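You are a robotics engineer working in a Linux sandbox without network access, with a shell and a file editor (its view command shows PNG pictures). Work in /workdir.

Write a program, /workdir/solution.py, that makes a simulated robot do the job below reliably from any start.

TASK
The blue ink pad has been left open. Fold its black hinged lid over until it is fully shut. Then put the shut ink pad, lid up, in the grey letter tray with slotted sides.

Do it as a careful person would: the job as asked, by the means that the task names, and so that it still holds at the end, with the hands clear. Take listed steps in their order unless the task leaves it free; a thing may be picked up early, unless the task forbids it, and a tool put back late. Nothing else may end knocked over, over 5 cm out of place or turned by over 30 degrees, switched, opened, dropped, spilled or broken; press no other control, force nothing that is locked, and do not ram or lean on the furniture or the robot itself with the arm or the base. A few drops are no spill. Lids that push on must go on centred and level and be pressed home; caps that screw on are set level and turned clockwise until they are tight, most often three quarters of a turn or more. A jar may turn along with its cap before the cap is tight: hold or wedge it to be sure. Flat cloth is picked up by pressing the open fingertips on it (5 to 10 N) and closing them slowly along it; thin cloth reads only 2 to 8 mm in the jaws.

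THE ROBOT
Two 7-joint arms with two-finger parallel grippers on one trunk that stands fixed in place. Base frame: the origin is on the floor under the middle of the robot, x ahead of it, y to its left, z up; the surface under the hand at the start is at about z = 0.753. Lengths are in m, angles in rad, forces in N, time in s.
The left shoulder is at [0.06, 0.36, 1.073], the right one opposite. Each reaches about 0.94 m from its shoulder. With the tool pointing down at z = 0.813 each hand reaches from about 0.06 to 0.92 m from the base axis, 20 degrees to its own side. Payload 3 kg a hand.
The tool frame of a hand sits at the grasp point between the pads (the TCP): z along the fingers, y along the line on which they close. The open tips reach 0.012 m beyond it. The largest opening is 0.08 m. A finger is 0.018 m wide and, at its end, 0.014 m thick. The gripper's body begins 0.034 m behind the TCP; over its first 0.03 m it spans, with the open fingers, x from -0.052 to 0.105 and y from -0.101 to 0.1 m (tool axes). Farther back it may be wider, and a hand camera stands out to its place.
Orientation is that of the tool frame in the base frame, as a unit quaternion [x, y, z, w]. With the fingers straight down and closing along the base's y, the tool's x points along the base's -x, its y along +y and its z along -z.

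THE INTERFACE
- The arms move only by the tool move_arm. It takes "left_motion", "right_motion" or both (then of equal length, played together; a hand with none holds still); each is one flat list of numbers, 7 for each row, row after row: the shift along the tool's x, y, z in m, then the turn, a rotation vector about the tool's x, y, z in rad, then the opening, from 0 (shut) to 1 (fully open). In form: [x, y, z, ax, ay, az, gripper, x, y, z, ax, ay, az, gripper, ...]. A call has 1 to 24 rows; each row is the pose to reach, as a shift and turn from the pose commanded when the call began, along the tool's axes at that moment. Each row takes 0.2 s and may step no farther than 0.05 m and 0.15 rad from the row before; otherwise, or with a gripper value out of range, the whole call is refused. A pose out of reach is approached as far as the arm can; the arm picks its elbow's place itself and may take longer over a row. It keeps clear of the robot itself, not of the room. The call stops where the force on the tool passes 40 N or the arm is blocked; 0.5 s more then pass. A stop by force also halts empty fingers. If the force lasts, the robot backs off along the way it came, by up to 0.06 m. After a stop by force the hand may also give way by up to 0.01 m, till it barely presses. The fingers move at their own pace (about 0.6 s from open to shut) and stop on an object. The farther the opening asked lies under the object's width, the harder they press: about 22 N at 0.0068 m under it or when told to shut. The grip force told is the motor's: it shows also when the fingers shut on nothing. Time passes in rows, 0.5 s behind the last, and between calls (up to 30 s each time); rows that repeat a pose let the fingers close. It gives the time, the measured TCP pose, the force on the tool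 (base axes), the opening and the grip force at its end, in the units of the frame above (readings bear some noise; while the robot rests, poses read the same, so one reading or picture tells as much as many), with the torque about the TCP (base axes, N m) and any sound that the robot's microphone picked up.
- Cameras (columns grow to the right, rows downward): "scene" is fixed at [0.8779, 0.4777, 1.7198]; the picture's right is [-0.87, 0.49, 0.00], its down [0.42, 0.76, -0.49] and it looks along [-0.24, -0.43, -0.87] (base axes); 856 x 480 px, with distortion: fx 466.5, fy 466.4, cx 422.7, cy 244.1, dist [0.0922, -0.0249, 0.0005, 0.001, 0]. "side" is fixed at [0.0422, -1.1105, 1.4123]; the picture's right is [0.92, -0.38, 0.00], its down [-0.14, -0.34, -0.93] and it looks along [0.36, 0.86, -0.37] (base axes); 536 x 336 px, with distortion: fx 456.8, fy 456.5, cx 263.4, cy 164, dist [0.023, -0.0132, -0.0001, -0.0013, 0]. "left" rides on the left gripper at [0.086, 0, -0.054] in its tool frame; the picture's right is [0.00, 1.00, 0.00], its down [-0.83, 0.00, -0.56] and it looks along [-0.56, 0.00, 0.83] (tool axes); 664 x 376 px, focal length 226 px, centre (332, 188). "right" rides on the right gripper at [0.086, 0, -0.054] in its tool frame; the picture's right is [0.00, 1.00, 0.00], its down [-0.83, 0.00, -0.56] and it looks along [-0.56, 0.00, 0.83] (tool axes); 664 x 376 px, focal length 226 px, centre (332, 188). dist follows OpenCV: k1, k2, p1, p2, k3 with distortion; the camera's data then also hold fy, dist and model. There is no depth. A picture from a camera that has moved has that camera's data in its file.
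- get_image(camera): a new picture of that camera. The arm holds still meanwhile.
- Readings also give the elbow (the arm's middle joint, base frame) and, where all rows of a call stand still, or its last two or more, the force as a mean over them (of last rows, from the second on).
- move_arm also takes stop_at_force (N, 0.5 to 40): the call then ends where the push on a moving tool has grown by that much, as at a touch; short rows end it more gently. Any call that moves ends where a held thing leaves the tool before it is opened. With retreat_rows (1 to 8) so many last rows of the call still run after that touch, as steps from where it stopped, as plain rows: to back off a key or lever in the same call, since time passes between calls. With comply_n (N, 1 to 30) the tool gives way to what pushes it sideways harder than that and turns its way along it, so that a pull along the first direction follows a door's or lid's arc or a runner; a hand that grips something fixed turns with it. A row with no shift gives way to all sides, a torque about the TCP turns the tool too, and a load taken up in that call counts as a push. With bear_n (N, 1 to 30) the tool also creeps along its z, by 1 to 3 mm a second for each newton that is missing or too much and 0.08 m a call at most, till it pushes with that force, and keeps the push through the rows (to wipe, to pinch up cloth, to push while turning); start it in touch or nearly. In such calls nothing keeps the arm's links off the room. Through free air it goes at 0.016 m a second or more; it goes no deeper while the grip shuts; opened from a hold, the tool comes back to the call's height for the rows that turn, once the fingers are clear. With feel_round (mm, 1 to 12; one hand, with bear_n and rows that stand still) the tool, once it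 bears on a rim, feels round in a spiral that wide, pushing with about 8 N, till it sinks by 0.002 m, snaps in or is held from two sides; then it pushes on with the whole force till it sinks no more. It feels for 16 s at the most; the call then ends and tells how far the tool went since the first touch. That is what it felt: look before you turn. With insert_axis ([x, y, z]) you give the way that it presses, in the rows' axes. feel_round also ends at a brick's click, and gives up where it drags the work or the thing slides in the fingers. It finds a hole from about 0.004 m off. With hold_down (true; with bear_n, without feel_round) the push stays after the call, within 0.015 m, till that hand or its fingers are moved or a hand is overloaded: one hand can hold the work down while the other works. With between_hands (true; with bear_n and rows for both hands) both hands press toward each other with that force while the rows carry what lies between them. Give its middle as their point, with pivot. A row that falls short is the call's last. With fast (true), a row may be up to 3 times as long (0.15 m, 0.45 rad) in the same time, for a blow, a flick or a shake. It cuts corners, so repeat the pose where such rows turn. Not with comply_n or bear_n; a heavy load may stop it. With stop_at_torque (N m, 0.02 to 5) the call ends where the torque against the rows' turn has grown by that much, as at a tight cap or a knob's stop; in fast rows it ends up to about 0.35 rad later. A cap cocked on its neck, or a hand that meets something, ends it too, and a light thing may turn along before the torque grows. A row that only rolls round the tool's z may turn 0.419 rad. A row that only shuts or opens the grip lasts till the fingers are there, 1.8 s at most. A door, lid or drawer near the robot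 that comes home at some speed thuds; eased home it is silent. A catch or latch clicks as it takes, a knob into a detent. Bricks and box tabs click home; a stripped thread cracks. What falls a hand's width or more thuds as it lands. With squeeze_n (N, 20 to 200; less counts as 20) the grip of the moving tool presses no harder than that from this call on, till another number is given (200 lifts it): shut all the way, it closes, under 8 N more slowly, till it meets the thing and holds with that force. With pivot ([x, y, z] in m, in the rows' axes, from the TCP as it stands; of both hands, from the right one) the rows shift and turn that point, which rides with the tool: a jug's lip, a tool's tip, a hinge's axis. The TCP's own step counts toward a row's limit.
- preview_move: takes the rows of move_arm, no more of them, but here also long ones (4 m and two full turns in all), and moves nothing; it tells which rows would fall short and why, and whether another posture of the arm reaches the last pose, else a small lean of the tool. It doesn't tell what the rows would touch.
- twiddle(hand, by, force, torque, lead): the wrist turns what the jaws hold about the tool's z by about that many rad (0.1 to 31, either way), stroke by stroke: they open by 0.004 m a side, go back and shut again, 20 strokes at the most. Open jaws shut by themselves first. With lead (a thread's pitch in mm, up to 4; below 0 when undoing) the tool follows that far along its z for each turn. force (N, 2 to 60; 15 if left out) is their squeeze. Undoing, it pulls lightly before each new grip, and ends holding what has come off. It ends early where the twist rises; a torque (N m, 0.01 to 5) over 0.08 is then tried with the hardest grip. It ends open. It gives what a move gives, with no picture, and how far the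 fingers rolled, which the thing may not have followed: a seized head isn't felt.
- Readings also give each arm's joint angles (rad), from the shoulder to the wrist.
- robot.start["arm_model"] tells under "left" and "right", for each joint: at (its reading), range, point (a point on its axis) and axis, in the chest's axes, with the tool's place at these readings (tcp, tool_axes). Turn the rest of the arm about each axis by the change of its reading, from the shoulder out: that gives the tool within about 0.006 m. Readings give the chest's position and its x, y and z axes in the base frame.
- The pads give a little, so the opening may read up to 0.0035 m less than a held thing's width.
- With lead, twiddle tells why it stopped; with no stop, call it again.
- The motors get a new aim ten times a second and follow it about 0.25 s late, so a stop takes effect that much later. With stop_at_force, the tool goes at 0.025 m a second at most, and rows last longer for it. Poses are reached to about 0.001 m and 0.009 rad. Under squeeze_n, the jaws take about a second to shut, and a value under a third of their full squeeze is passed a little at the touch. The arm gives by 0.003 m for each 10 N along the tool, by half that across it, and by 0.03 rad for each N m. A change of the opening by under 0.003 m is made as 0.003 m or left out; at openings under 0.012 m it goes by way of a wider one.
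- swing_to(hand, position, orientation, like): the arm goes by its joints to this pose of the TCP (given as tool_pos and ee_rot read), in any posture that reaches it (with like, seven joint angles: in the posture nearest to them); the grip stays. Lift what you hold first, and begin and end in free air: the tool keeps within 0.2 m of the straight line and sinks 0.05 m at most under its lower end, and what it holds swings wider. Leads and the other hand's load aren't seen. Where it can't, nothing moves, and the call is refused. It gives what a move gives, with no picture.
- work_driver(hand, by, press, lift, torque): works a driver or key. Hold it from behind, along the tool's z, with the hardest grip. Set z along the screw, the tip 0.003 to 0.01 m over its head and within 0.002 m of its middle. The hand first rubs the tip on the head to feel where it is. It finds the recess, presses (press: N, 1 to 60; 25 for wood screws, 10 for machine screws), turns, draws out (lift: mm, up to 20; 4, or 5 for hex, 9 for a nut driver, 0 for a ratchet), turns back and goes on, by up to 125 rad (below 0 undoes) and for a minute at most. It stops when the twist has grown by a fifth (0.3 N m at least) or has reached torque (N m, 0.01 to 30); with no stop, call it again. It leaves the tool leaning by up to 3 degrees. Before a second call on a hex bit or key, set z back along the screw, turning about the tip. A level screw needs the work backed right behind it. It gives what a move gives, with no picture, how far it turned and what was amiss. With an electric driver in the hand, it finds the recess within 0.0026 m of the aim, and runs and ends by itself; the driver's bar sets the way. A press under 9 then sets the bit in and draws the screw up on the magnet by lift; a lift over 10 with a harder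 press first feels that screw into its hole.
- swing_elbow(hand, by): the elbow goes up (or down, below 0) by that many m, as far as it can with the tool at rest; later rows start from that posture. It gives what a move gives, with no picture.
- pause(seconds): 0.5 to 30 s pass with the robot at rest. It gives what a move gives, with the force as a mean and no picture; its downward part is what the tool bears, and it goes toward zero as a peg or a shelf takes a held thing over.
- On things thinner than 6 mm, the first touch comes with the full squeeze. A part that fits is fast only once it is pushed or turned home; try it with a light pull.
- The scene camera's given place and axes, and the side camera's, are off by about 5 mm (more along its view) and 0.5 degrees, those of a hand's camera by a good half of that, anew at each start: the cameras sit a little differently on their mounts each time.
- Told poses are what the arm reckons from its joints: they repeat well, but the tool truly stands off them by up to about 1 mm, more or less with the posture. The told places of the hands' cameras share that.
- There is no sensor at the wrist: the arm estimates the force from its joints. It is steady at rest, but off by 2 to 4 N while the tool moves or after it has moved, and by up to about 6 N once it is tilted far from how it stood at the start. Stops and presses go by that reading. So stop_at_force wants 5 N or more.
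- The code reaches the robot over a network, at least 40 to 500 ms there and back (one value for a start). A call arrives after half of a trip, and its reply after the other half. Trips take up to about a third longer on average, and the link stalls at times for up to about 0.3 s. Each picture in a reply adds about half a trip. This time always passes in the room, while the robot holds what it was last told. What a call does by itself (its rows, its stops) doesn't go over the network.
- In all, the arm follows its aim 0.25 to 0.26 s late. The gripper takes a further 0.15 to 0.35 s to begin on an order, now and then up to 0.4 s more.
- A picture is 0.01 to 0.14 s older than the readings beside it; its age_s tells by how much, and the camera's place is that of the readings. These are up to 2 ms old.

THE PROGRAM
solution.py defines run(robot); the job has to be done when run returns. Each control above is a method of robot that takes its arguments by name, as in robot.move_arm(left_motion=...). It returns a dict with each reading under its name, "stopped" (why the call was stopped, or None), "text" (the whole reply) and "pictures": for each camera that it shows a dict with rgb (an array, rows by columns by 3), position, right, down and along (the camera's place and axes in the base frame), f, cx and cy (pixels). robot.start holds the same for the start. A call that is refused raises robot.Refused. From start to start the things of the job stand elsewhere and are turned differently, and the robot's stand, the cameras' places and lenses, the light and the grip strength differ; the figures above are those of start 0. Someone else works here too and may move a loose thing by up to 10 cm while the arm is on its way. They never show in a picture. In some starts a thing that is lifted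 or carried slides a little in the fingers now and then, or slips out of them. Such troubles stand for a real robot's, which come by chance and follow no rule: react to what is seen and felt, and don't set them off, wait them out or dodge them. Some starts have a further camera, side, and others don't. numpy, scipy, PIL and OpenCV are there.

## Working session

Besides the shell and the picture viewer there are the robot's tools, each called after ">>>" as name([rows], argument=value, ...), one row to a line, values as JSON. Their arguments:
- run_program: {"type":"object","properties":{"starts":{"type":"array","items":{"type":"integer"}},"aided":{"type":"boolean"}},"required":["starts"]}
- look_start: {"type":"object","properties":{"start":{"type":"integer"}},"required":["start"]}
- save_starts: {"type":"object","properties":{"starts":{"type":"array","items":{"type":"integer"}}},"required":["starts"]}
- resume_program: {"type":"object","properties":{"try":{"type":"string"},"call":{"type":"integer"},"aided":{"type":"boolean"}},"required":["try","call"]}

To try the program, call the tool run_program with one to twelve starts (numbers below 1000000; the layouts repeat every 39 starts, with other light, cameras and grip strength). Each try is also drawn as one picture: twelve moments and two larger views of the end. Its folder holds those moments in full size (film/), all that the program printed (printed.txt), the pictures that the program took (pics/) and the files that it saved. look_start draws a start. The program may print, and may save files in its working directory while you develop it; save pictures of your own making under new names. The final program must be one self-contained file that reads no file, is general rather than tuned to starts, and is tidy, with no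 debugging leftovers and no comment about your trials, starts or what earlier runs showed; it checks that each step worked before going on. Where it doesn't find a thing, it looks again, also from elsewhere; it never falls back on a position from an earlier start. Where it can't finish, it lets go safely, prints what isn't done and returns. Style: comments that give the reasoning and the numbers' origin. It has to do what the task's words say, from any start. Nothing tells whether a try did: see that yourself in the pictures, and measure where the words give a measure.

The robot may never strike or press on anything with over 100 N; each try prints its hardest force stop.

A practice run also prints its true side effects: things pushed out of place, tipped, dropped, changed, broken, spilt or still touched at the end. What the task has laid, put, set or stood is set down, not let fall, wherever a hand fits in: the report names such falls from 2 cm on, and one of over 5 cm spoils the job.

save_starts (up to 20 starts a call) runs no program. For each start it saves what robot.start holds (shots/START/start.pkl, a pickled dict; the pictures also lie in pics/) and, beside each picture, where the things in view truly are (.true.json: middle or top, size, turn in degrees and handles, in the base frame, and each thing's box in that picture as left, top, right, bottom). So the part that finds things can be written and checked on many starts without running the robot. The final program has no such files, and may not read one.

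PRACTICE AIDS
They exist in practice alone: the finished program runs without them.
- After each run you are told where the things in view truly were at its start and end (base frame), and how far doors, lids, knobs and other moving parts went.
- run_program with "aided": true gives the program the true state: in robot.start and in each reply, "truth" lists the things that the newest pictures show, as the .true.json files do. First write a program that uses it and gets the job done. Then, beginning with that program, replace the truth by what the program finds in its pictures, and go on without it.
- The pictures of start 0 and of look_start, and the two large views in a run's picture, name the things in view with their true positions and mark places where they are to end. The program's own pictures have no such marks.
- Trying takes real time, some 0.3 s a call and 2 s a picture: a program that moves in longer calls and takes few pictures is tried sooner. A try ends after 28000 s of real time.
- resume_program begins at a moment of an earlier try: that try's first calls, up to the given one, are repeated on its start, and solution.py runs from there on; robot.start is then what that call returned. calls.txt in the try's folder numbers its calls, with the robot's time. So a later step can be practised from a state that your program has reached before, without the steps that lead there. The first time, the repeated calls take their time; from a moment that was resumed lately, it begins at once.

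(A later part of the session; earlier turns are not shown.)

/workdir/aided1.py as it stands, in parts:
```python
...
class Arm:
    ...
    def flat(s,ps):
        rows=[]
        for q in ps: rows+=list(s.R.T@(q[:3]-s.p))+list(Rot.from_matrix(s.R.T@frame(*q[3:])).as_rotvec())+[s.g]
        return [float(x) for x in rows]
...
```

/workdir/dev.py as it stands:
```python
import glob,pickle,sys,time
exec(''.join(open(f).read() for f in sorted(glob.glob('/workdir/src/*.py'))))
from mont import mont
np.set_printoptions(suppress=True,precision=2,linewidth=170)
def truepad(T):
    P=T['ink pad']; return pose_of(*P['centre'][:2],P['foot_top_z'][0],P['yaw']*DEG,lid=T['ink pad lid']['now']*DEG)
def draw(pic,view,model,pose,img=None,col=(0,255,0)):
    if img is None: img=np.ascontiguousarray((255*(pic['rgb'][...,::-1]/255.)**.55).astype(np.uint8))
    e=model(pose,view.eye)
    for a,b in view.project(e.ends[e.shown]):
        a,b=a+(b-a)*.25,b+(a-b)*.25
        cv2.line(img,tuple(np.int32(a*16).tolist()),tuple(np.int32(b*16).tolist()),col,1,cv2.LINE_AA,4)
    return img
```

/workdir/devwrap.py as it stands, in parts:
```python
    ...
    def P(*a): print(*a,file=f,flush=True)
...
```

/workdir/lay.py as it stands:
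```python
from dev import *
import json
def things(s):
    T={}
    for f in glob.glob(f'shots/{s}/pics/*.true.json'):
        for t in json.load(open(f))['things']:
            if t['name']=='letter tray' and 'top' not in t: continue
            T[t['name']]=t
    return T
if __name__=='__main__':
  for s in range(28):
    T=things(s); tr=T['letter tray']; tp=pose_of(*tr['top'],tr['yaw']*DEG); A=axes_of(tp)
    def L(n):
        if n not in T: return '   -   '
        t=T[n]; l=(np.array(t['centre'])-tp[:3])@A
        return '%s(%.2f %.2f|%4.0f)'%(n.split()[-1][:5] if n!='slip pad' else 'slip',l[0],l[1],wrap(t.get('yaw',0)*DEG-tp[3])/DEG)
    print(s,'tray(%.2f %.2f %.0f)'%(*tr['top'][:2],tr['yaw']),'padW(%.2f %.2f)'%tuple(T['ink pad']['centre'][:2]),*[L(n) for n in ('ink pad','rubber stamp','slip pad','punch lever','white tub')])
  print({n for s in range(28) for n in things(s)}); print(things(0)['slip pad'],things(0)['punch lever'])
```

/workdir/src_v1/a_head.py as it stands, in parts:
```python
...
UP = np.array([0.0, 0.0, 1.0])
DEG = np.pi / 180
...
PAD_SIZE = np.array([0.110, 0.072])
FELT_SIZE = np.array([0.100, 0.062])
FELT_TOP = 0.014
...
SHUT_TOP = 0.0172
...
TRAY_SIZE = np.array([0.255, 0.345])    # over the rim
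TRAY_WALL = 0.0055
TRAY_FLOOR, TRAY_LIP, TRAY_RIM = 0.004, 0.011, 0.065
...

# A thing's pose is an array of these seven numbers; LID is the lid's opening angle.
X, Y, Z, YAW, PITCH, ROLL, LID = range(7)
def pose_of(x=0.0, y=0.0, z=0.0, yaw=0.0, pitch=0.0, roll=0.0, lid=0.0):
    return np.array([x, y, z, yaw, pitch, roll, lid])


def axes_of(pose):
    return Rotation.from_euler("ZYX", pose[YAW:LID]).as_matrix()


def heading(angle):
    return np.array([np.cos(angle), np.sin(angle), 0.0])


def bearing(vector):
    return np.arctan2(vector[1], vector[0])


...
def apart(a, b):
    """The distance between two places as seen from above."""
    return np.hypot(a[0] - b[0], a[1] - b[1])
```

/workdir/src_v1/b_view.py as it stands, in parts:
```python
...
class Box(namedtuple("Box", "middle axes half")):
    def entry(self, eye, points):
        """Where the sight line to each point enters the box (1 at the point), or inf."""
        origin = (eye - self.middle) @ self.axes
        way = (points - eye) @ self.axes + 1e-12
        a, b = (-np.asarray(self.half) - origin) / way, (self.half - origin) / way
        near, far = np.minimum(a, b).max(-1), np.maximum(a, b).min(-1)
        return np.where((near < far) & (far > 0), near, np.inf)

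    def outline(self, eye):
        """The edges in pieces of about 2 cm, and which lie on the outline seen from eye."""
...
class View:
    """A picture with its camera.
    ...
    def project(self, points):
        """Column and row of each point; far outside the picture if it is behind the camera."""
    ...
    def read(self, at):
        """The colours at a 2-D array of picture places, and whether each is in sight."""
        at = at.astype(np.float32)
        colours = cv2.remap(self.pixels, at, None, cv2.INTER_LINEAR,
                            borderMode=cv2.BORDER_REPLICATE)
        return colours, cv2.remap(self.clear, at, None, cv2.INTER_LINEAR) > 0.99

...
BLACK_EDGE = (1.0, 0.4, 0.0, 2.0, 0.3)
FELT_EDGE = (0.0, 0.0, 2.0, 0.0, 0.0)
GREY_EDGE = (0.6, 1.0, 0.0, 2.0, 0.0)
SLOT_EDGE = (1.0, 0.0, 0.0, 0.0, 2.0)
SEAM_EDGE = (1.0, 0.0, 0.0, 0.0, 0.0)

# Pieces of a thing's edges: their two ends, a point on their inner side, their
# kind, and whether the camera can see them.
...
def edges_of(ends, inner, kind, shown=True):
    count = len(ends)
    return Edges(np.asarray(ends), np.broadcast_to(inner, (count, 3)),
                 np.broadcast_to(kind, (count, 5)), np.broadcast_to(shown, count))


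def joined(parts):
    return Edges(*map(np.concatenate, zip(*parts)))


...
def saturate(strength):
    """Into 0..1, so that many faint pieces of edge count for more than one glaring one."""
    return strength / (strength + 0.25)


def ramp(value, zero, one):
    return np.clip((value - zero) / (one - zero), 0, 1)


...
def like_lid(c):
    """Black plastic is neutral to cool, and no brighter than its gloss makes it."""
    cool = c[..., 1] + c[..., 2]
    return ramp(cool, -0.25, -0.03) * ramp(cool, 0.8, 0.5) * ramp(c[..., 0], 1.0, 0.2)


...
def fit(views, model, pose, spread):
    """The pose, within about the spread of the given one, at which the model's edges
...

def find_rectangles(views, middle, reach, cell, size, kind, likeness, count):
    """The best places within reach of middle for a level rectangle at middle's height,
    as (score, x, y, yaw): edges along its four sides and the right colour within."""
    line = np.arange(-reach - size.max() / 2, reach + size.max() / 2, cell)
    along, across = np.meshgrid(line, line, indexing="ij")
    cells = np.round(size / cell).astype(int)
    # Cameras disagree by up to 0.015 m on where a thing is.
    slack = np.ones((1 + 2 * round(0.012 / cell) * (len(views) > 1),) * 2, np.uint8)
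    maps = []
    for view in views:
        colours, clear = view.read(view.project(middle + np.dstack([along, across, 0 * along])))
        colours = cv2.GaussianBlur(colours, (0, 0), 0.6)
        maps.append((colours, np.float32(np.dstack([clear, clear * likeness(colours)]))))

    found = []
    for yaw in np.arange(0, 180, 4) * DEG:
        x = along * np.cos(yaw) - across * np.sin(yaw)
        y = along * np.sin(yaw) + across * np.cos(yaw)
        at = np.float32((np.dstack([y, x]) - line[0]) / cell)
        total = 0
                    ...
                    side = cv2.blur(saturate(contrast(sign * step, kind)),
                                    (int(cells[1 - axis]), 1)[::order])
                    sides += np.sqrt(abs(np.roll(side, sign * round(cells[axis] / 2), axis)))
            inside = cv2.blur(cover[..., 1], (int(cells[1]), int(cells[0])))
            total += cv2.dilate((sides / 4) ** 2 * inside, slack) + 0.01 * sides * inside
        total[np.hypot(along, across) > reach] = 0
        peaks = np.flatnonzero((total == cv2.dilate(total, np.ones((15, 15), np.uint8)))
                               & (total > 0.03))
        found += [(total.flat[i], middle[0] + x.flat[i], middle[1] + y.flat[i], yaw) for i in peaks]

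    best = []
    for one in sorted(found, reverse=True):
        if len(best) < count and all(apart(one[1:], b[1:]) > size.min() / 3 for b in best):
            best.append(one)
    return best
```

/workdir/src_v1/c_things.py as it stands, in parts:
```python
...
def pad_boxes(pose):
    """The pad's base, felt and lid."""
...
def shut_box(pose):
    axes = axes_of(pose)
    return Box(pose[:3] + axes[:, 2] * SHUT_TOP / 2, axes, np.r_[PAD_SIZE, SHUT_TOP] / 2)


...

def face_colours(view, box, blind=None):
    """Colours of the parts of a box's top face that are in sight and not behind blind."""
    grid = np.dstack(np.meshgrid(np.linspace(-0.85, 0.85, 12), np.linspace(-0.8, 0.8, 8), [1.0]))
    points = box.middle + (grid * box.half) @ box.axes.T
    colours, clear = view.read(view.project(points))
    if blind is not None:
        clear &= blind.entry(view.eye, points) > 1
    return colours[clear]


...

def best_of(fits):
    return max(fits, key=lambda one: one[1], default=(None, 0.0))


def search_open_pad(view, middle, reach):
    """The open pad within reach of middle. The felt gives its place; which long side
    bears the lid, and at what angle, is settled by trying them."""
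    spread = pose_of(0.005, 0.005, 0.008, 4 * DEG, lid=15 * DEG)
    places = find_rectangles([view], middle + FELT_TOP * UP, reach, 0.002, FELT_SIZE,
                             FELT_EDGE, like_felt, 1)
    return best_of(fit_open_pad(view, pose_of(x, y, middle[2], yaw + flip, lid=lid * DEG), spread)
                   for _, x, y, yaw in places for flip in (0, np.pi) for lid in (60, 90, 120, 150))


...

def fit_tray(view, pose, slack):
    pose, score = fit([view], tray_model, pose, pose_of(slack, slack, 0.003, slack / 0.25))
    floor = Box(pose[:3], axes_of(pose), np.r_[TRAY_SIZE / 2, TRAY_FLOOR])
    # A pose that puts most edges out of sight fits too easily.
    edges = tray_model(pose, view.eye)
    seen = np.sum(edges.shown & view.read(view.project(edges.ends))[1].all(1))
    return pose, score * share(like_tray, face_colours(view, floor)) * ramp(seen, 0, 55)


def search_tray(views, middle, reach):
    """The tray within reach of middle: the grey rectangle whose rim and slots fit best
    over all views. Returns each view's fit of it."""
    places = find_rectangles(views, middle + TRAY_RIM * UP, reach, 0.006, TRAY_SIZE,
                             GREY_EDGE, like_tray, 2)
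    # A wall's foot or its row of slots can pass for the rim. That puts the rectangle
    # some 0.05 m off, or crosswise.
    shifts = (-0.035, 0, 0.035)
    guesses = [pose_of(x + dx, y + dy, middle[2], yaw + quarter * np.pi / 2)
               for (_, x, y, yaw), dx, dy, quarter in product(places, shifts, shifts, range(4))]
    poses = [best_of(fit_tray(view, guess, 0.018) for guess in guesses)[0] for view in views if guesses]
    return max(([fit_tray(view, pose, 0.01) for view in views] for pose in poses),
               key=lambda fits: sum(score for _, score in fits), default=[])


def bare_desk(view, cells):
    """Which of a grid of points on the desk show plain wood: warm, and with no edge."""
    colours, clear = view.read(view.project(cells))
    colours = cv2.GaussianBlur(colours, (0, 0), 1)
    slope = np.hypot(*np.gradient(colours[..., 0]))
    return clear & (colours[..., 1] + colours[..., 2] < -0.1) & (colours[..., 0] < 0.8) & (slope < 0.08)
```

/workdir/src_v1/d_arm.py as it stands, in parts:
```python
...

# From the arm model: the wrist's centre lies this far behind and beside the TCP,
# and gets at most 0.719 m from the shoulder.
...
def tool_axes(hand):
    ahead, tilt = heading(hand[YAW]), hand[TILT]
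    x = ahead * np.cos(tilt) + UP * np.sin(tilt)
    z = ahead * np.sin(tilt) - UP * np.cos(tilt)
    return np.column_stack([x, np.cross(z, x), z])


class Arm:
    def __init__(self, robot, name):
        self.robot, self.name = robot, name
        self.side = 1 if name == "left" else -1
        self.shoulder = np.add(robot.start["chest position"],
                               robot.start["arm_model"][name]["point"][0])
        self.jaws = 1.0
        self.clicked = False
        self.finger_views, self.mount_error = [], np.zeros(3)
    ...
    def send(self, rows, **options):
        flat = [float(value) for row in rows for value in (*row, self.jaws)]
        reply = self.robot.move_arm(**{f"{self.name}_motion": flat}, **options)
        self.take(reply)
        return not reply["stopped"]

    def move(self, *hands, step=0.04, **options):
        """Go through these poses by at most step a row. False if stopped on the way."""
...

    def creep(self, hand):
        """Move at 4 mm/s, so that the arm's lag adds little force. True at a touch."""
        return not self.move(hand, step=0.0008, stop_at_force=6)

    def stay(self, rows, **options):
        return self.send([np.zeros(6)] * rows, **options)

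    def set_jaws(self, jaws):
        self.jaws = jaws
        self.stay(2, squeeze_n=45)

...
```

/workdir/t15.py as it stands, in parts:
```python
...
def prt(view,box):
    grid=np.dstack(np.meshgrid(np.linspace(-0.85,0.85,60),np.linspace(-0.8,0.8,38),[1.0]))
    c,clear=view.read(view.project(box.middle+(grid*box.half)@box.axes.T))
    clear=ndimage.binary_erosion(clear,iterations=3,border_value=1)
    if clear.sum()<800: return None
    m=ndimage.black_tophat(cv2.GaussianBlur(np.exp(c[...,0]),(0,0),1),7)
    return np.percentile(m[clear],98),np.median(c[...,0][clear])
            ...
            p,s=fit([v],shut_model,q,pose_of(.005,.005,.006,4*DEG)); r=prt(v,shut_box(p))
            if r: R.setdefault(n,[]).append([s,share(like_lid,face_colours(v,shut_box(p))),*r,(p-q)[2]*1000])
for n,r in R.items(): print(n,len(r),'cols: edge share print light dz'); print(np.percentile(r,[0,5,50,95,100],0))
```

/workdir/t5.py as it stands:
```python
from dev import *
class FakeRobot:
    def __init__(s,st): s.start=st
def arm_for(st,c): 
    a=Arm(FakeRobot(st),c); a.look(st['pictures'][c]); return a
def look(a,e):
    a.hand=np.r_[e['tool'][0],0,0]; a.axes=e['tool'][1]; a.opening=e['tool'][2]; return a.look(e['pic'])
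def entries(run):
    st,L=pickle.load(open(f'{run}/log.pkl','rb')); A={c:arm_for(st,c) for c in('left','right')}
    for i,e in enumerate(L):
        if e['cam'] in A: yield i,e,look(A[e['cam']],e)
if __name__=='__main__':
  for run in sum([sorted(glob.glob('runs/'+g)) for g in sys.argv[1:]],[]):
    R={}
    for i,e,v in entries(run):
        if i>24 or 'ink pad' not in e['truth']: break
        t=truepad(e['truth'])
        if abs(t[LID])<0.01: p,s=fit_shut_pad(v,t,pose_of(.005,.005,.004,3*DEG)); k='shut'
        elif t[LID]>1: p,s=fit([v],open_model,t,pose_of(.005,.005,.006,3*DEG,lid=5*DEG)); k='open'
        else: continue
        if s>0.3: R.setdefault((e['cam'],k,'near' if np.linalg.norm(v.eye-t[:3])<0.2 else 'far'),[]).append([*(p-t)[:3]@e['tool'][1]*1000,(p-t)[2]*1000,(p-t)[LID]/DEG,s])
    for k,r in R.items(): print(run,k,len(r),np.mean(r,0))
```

```bash
cd /workdir && python3 - <<'E'
import re
def sub(path,a,b,cnt=1):
    s=open(path).read(); assert a in s,(path,a[:60]); open(path,'w').write(s.replace(a,b,cnt))
def between(path,a,b,new):
    s=open(path).read(); i=s.index(a); j=s.index(b,i) if b else len(s); open(path,'w').write(s[:i]+new+s[j:])
A,B,C,D=['src/'+n+'.py' for n in('a_head','b_view','c_things','d_arm')]
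sub(A,'''# A thing's pose is''','''# The rubber stamp, the one tall and tippy thing among the papers: a block with a knob.
STAMP_BLOCK = np.array([0.062, 0.028, 0.020])
KNOB_HEIGHT, KNOB_RADIUS = 0.063, 0.015

# A thing's pose is''')
sub(A,'''def heading(angle):''','''def turned_round(pose):
    """The same shut pad, counted from its other end."""
    return pose_of(*pose[:3], pose[YAW] + np.pi, -pose[PITCH], -pose[ROLL])


def heading(angle):''')
sub(A,'''    return np.hypot(a[0] - b[0], a[1] - b[1])
''','''    return np.hypot(a[0] - b[0], a[1] - b[1])


def level_grid(middle, reach, cell):
    line = np.arange(-reach, reach, cell)
    return middle[:3] + np.dstack(np.meshgrid(line, line, [0.0]))
''')
sub(B,'''SEAM_EDGE = (1.0, 0.0, 0.0, 0.0, 0.0)
''','''SEAM_EDGE = (1.0, 0.0, 0.0, 0.0, 0.0)
WOOD_EDGE = (0.4, 1.0, 0.0, 0.0, 2.0)
''')
sub(B,'ramp(c[..., 0], 1.0, 0.2)','ramp(c[..., 0], 1.5, 0.6)')
between(B,'def find_rectangles(','    line = np.arange(-reach','''# A thing's rectangular top: its height, size, kind of edge, and test of the colour within.
Face = namedtuple("Face", "height size kind likeness")
FELT_FACE = Face(FELT_TOP, FELT_SIZE, FELT_EDGE, like_felt)
LID_FACE = Face(SHUT_TOP, PAD_SIZE, BLACK_EDGE, like_lid)
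RIM_FACE = Face(TRAY_RIM, TRAY_SIZE, GREY_EDGE, like_tray)


def find_rectangles(views, plane, reach, cell, face, count):
    """The best few poses for a thing with this top that stands on a plane (a pose), within
    reach of the plane's origin: edges along its four sides and the right colour within."""
    height, size, kind, likeness = face
    axes = axes_of(plane)
''')
sub(B,'''    maps = []
    for view in views:
        colours, clear = view.read(view.project(middle + np.dstack([along, across, 0 * along])))
''','''    points = plane[:3] + np.dstack([along, across, np.full_like(along, height)]) @ axes.T
    maps = []
    for view in views:
        colours, clear = view.read(view.project(points))
''')
sub(B,'(total.flat[i], middle[0] + x.flat[i], middle[1] + y.flat[i], yaw)','(total.flat[i], x.flat[i], y.flat[i], yaw)')
sub(B,'''            best.append(one)
    return best
''','''            best.append(one)
    return [pose_of(*plane[:3] + axes @ (x, y, 0),
                    *Rotation.from_matrix(axes @ axes_of(pose_of(yaw=yaw))).as_euler("ZYX"))
            for _, x, y, yaw in best]
''')
between(C,'def face_colours(','def best_of(','''def stamp_model(pose, eye):
    block = Box(pose[:3] + STAMP_BLOCK * UP / 2, axes_of(pose), STAMP_BLOCK / 2)
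    ends, shown = block.outline(eye)
    knob = pose[:3] + KNOB_HEIGHT * UP
    across = np.linalg.svd([eye - knob])[2][1:]     # two directions across the line of sight
    ring = knob + KNOB_RADIUS * np.array([heading(a)[:2] for a in np.linspace(0, 2 * np.pi, 13)]) @ across
    return joined([edges_of(ends, block.middle, WOOD_EDGE, shown),
                   edges_of(np.stack([ring[:-1], ring[1:]], 1), knob, WOOD_EDGE)])


def read_top(view, box, blind=None):
    """The colours on a grid over a box's top, and which are in sight and not behind blind."""
    grid = np.dstack(np.meshgrid(np.linspace(-0.85, 0.85, 60), np.linspace(-0.8, 0.8, 38), [1.0]))
    points = box.middle + (grid * box.half) @ box.axes.T
    colours, clear = view.read(view.project(points))
    if blind is not None:
        clear &= blind.entry(view.eye, points) > 1
    return colours, clear


def share(likeness, colours, clear):
    """The share of the colours in sight that are as they should be; 1 where none is seen."""
    return (np.mean(likeness(colours) * clear) + 0.01) / (clear.mean() + 0.01)


def fit_open_pad(view, pose, spread):
    pose, score = fit([view], open_model, pose, spread)
    _, felt, lid = pad_boxes(pose)
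    # The lid's colour is no test here: at a glancing angle it mirrors desk and felt.
    return pose, score * share(like_felt, *read_top(view, felt, lid))


def fit_shut_pad(view, pose, spread):
    pose, score = fit([view], shut_model, pose, spread)
    colours, clear = read_top(view, shut_box(pose))
    clear = ndimage.binary_erosion(clear, iterations=3, border_value=1)
    if clear.mean() < 0.35:
        return pose, 0.0
    # Under a lamp's glare the lid is as light as the paper slips, which are of its size.
    # But print marks them by 0.06 or more in the root of the brightness; grain by 0.04 at most.
    marks = ndimage.black_tophat(cv2.GaussianBlur(np.exp(colours[..., 0] / 2), (0, 0), 1), 7)
    plain = ramp(np.percentile(marks[clear], 98), 0.09, 0.04)
    return pose, score * plain * share(like_lid, colours, clear)


''')
between(C,'    places = find_rectangles([view], middle + FELT_TOP','def fit_tray(','''    poses = find_rectangles([view], pose_of(*middle), reach, 0.002, FELT_FACE, 1)
    return best_of(fit_open_pad(view, pose + pose_of(yaw=flip, lid=lid * DEG), spread)
                   for pose, flip, lid in product(poses, (0, np.pi), (60, 90, 120, 150)))


def search_shut_pad(view, middle, reach):
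    return best_of(fit_shut_pad(view, pose, pose_of(0.005, 0.005, 0.006, 4 * DEG))
                   for pose in find_rectangles([view], pose_of(*middle), reach, 0.002, LID_FACE, 4))


def search_leaning_pad(view, middle, tray):
    """The shut pad near middle, leaning on either side of the tray's nearer slotted wall."""
    axes = axes_of(tray)
    x, y, _ = (middle - tray[:3]) @ axes
    poses = []
    for slope, side in product(np.arange(22, 75, 12) * DEG, (-1, 1)):
        # Its foot is on the ground; its underside lies on the rim or its top end on the wall.
        run = min(TRAY_RIM / np.tan(slope), PAD_SIZE[0] * np.cos(slope))
        foot = np.array([np.sign(x) * TRAY_SIZE[0] / 2 + side * (run + TRAY_WALL), y, 0.0])
        uphill = np.array([-side * np.cos(slope), 0.0, np.sin(slope)])
        plane = pose_of(*tray[:3] + axes @ (foot + uphill * PAD_SIZE[0] / 2), tray[YAW], side * slope)
        poses += find_rectangles([view], plane, 0.08, 0.002, LID_FACE, 1)
    spread = pose_of(0.005, 0.005, 0.006, 4 * DEG, 5 * DEG, 5 * DEG)
    return best_of(fit_shut_pad(view, pose, spread) for pose in poses)


''')
sub(C,'share(like_tray, face_colours(view, floor))','share(like_tray, *read_top(view, floor))')
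sub(C,'''    places = find_rectangles(views, middle + TRAY_RIM * UP, reach, 0.006, TRAY_SIZE,
                             GREY_EDGE, like_tray, 2)
''','''    rims = find_rectangles(views, pose_of(*middle), reach, 0.006, RIM_FACE, 2)
''')
sub(C,'''[pose_of(x + dx, y + dy, middle[2], yaw + quarter * np.pi / 2)
               for (_, x, y, yaw), dx, dy, quarter in product(places, shifts, shifts, range(4))]''',
'''[rim + pose_of(dx, dy, yaw=quarter * np.pi / 2)
               for rim, dx, dy, quarter in product(rims, shifts, shifts, range(4))]''')
sub(C,'def bare_desk(','''def search_stamp(views, middle, reach):
    """The stamp within reach of middle. Its wood is a little redder than the desk's, from
    block to knob; of the places where that holds, it is where its outline fits best."""
    cells, total = level_grid(middle, reach, 0.003), 0
    for view in views:
        levels = []
        for height in np.linspace(0.016, KNOB_HEIGHT, 3):
            colours, clear = view.read(view.project(cells + height * UP))
            red = cv2.GaussianBlur(-colours[..., 2], (0, 0), 1.5)
            levels.append(clear * ndimage.white_tophat(np.maximum(red, np.percentile(red, 70)), 19))
        redder = saturate(3 * np.min(levels, 0))
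        total += ndimage.maximum_filter(redder, 7) + 0.1 * redder
    total *= (total == ndimage.maximum_filter(total, 15)) & (np.linalg.norm(cells - middle, axis=2) < reach)
    found = []
    for place, yaw in product(cells.reshape(-1, 3)[np.argsort(-total, None)[:6]], np.arange(4) * np.pi / 4):
        fits = [fit([view], stamp_model, pose_of(*place, yaw), pose_of(0.01, 0.01, 0, 20 * DEG))
                for view in views]
        poses, scores = map(np.array, zip(*sorted(fits, key=lambda one: -one[1])[:2]))
        found.append((poses.mean(0), scores.mean() - 2 * apart(*poses)))
    return best_of(found)


def bare_desk(''')
sub(D,'''# From the arm model''','''# The hand as boxes in the tool's frame, each from corner to corner: the open fingers,
# the body, a block on its back, the camera and the wrist.
HAND_BOXES = np.array([[(-0.010, -0.062, -0.034), (0.010, 0.062, 0.012)],
                       [(-0.031, -0.102, -0.110), (0.031, 0.102, -0.034)],
                       [(-0.053, -0.020, -0.085), (0.000, 0.020, -0.045)],
                       [(0.000, -0.030, -0.100), (0.125, 0.030, -0.040)],
                       [(-0.050, -0.050, -0.210), (0.050, 0.050, -0.110)]])

# From the arm model''')
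sub(D,'class Arm:','''def clearance(hand, points, boxes=HAND_BOXES):
    """How far the hand in this pose stays from the points; below 0 if it meets one."""
    local = ((points - hand[:3]) @ tool_axes(hand)).T[..., None]
    return np.maximum(boxes[:, 0].T[:, None] - local, local - boxes[:, 1].T[:, None]).max(0).min()


class Arm:''')
sub(D,'''    def creep(self, hand):
        """Move at 4 mm/s, so that the arm's lag adds little force. True at a touch."""
        return not self.move(hand, step=0.0008, stop_at_force=6)

    def stay(self, rows, **options):
        return self.send([np.zeros(6)] * rows, **options)
''','''    def creep(self, hand, force):
        """Move at 4 mm/s, so that the arm's lag adds little to the force. True at a touch."""
        return not self.move(hand, step=0.0008, stop_at_force=force)
''')
sub(D,'self.stay(2, squeeze_n=45)','self.send(np.zeros((2, 6)), squeeze_n=45)')
E
sed -i 's/cv2.GaussianBlur(np.exp(c\[...,0\]),/cv2.GaussianBlur(np.exp(c[...,0]\/2),/; s/share(like_lid,face_colours(v,shut_box(p)))/fit_shut_pad(v,q,pose_of(.005,.005,.006,4*DEG))[1]/' t15.py; sed -i '1a np.set_printoptions(precision=3)' t15.py; python3 t15.py
cat > t13.py <<'E'
from lay import *
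from t5 import *
from multiprocessing import Pool
def one(s):
    r=sorted(glob.glob(f'runs/01[23]_start{s}')); T=things(s); c=np.array(T['rubber stamp']['centre'])
    S=pickle.load(open(f'shots/{s}/start.pkl','rb'))
    V=[View(S['pictures'][k]) for k in('left','right','scene')]
    if r: V.append(next(entries(r[-1]))[2])
    m=(np.array(T['ink pad']['centre'])+T['letter tray']['top'])/2; m[2]=T['ink pad']['foot_top_z'][0]-0.003
    p,sc=search_stamp(V,m,0.25); q,s2=search_stamp(V,m+(0,-.25,0),0.2)
    return f'{s}{"+" if r else ""} %.0fmm %.2f (else %.2f)'%(apart(p,c)*1000,sc,s2)
if __name__=='__main__':
    cv2.setNumThreads(1)
    with Pool(2) as P: print(' | '.join(P.map(one,range(28))))
E
python3 t13.py
```

```text
loose job slip 42 cols: edge share print light dz
[[  0.36    0.      0.096  -1.275 -21.114]
 [  0.37    0.      0.099   0.784 -20.343]
 [  0.43    0.      0.22    1.062  -0.59 ]
 [  0.715   0.      0.611   1.34    5.67 ]
 [  0.723   0.      0.656   1.461   8.986]]
loose order slip 34 cols: edge share print light dz
[[  0.341   0.      0.062   0.322 -20.514]
 [  0.365   0.      0.063   0.505 -18.188]
 [  0.616   0.      0.128   0.742   0.706]
 [  0.782   0.334   0.181   1.225  10.875]
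 [  0.79    0.371   0.393   1.307  15.965]]
pad 55 cols: edge share print light dz
[[ 0.456  0.047  0.006 -1.352 -2.343]
 [ 0.481  0.434  0.008 -0.915 -1.219]
 [ 0.586  0.586  0.019 -0.333  0.975]
 [ 0.681  0.681  0.029  0.355  4.203]
 [ 0.723  0.723  0.086  0.63   5.114]]
0+ 6mm 0.52 (else 0.43) | 1+ 12mm 0.53 (else 0.25) | 2+ 4mm 0.50 (else 0.31) | 3+ 3mm 0.52 (else 0.29) | 4+ 9mm 0.46 (else 0.34) | 5 24mm 0.32 (else 0.29) | 6+ 6mm 0.50 (else 0.34) | 7+ 7mm 0.57 (else 0.30) | 8+ 4mm 0.40 (else 0.33) | 9+ 7mm 0.55 (else 0.27) | 10+ 10mm 0.41 (else 0.33) | 11+ 9mm 0.49 (else 0.33) | 12+ 6mm 0.56 (else 0.29) | 13+ 2mm 0.42 (else 0.25) | 14+ 7mm 0.46 (else 0.30) | 15+ 4mm 0.55 (else 0.29) | 16+ 7mm 0.46 (else 0.33) | 17 4mm 0.51 (else 0.25) | 18 3mm 0.56 (else 0.28) | 19 6mm 0.51 (else 0.38) | 20 5mm 0.42 (else 0.36) | 21 6mm 0.51 (else 0.35) | 22 6mm 0.48 (else 0.36) | 23 9mm 0.43 (else 0.30) | 24 5mm 0.59 (else 0.26) | 25 12mm 0.42 (else 0.31) | 26 17mm 0.56 (else 0.25) | 27 6mm 0.43 (else 0.37)
```

```bash
cd /workdir && cat > t15.py <<'E'
from t5 import *
np.set_printoptions(precision=3)
R={};IM={}
for run in sorted(glob.glob('runs/01[0-9]_*')):
    for i,e,v in entries(run):
        if not('look_at' in e['by'] or 'confirm_pad' in e['by']) or i>20: continue
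        T=e['truth']; t=truepad(T); C={}
        if abs(t[LID])<.01 and T['ink pad']['tilt']<8: C['pad']=t
        for n in ('loose job slip','loose order slip'):
            if n in T and 'look_at' in e['by']: k=np.array(T[n]['own_corners']); C[n]=pose_of(*T[n]['centre'][:2],T[n]['top_z'],bearing(k[1]-k[0]))
        for n,q in C.items():
            if n!='pad': q[:2]+=(v.eye-q[:3])[:2]*0.017/(v.eye[2]-q[2])
            p,s=fit([v],shut_model,q,pose_of(.005,.005,.006,4*DEG)); c,clear=read_top(v,shut_box(p))
            clear=ndimage.binary_erosion(clear,iterations=3,border_value=1)
            if clear.mean()<.35: continue
            m=ndimage.black_tophat(cv2.GaussianBlur(np.exp(c[...,0]/2),(0,0),1),7)[clear]
            R.setdefault(n,[]).append([s,share(like_lid,c,clear),*np.percentile(m,[80,90,95,98]),m.mean()]); IM.setdefault(n,[]).append((np.percentile(m,95),run[5:],i,np.uint8(np.clip(np.exp(c[...,0]/2)*120*(.5+.5*clear),0,255))))
rows=[]
for n,r in R.items():
    print(n,len(r),'edge share p80 p90 p95 p98 mean'); print(np.percentile(r,[0,5,50,95,100],0))
    L=sorted(IM[n],key=lambda x:x[0]*(-1 if n=='pad' else 1))[:6]; print([l[1:3] for l in L]); rows.append(np.hstack([l[3] for l in L]))
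cv2.imwrite('v/a.png',cv2.resize(np.vstack(rows),None,fx=3,fy=3))
E
python3 t15.py
```

```text
Traceback (most recent call last):
  File "/workdir/t15.py", line 5, in <module>
    for i,e,v in entries(run):
                 ~~~~~~~^^^^^
  File "/workdir/t5.py", line 9, in entries
    st,L=pickle.load(open(f'{run}/log.pkl','rb')); A={c:arm_for(st,c) for c in('left','right')}
                     ~~~~^^^^^^^^^^^^^^^^^^^^^^^
FileNotFoundError: [Errno 2] No such file or directory: 'runs/010_start1/log.pkl'
```

View /workdir/v/a.png

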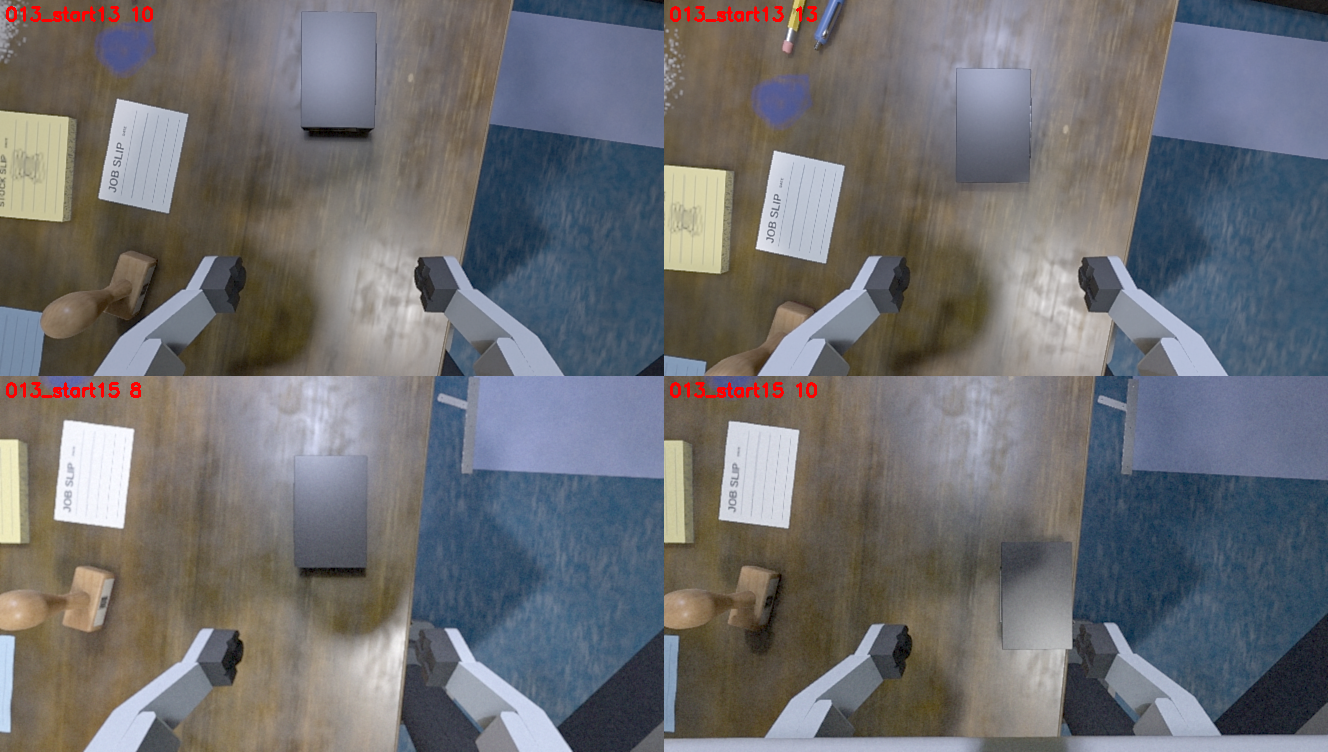

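```bash
cd /workdir && sed -i 's/01\[0-9\]_/01[1-9]_/' t15.py && python3 t15.py
```

```text
loose job slip 53 edge share p80 p90 p95 p98 mean
[[0.36  0.094 0.017 0.031 0.045 0.096 0.013]
 [0.373 0.228 0.018 0.033 0.048 0.101 0.014]
 [0.458 0.482 0.025 0.044 0.115 0.19  0.023]
 [0.715 0.784 0.04  0.104 0.303 0.598 0.048]
 [0.723 0.985 0.045 0.24  0.45  0.656 0.059]]
[('013_start16', 17), ('013_start16', 13), ('013_start16', 19), ('013_start16', 15), ('013_start16', 11), ('013_start13', 3)]
loose order slip 39 edge share p80 p90 p95 p98 mean
[[0.341 0.24  0.007 0.019 0.034 0.062 0.007]
 [0.364 0.327 0.008 0.02  0.039 0.064 0.007]
 [0.594 0.714 0.019 0.032 0.066 0.129 0.014]
 [0.78  0.954 0.024 0.062 0.133 0.197 0.023]
 [0.79  0.974 0.026 0.091 0.183 0.393 0.035]]
[('013_start0', 7), ('013_start16', 19), ('013_start16', 15), ('013_start16', 13), ('013_start9', 11), ('013_start16', 17)]
pad 116 edge share p80 p90 p95 p98 mean
[[0.456 0.876 0.    0.003 0.005 0.006 0.001]
 [0.498 0.943 0.    0.004 0.008 0.01  0.001]
 [0.611 1.    0.005 0.01  0.015 0.021 0.003]
 [0.686 1.    0.012 0.02  0.056 0.115 0.008]
 [0.748 1.    0.016 0.031 0.086 0.185 0.013]]
[('013_start10', 16), ('013_start10', 4), ('013_start13', 6), ('013_start11', 4), ('013_start15', 6), ('013_start4', 11)]
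```

View /workdir/v/a.png

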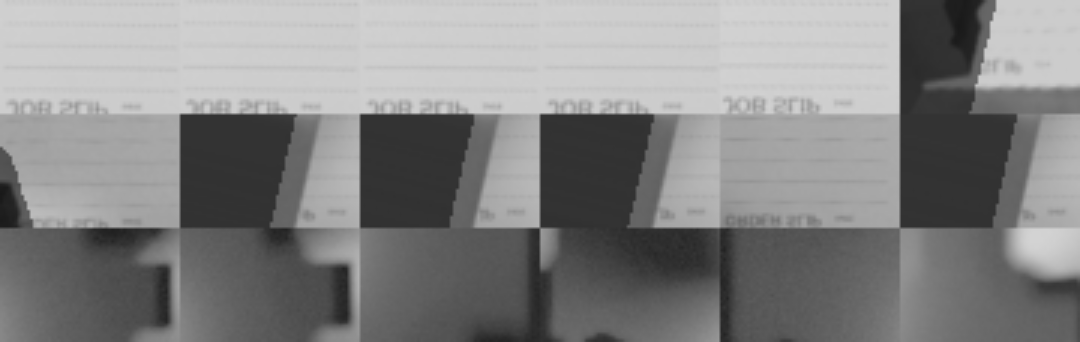

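```bash
cd /workdir && sed -i 's/np.linspace(-0.85, 0.85, 60), np.linspace(-0.8, 0.8, 38)/np.linspace(-0.85, 0.85, 60), np.linspace(-0.85, 0.85, 40)/' src/c_things.py && python3 - <<'E'
s=open('t15.py').read()
i=s.index('            m=ndimage'); j=s.index('rows=[]')
s=s[:i]+'''            L=np.exp(c[...,0]); o=[]
            for bl,sz in((.5,3),(.7,3),(.7,5)):
                m=ndimage.black_tophat(cv2.GaussianBlur(L,(0,0),bl),sz,mode='constant')[2:-2,2:-2][clear[2:-2,2:-2]]; o+=[np.percentile(m,90),np.percentile(m,98)]
            R.setdefault(n,[]).append([s,share(like_lid,c,clear),*o])
for n,r in R.items():
    print(n,len(r)); print(np.percentile(r,[0,5,50,95,100],0))
'''
open('t15.py','w').write(s)
E
python3 t15.py
```

```text
loose job slip 53
[[0.36  0.092 0.017 0.051 0.011 0.039 0.026 0.077]
 [0.373 0.225 0.067 0.152 0.047 0.101 0.098 0.281]
 [0.458 0.481 0.118 0.282 0.077 0.162 0.139 0.419]
 [0.715 0.778 0.184 0.412 0.123 0.24  0.225 0.645]
 [0.723 0.984 0.243 0.627 0.149 0.308 0.255 0.81 ]]
loose order slip 39
[[0.341 0.241 0.035 0.081 0.026 0.065 0.039 0.133]
 [0.364 0.326 0.041 0.093 0.027 0.072 0.042 0.189]
 [0.594 0.701 0.079 0.154 0.049 0.106 0.088 0.308]
 [0.78  0.955 0.117 0.238 0.072 0.17  0.13  0.513]
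 [0.79  0.973 0.13  0.294 0.079 0.188 0.155 0.557]]
pad 116
[[0.456 0.878 0.    0.002 0.    0.    0.    0.003]
 [0.498 0.942 0.004 0.009 0.    0.005 0.001 0.006]
 [0.611 1.    0.012 0.022 0.006 0.013 0.01  0.021]
 [0.686 1.    0.028 0.044 0.014 0.027 0.024 0.056]
 [0.748 1.    0.038 0.058 0.019 0.031 0.033 0.119]]
```

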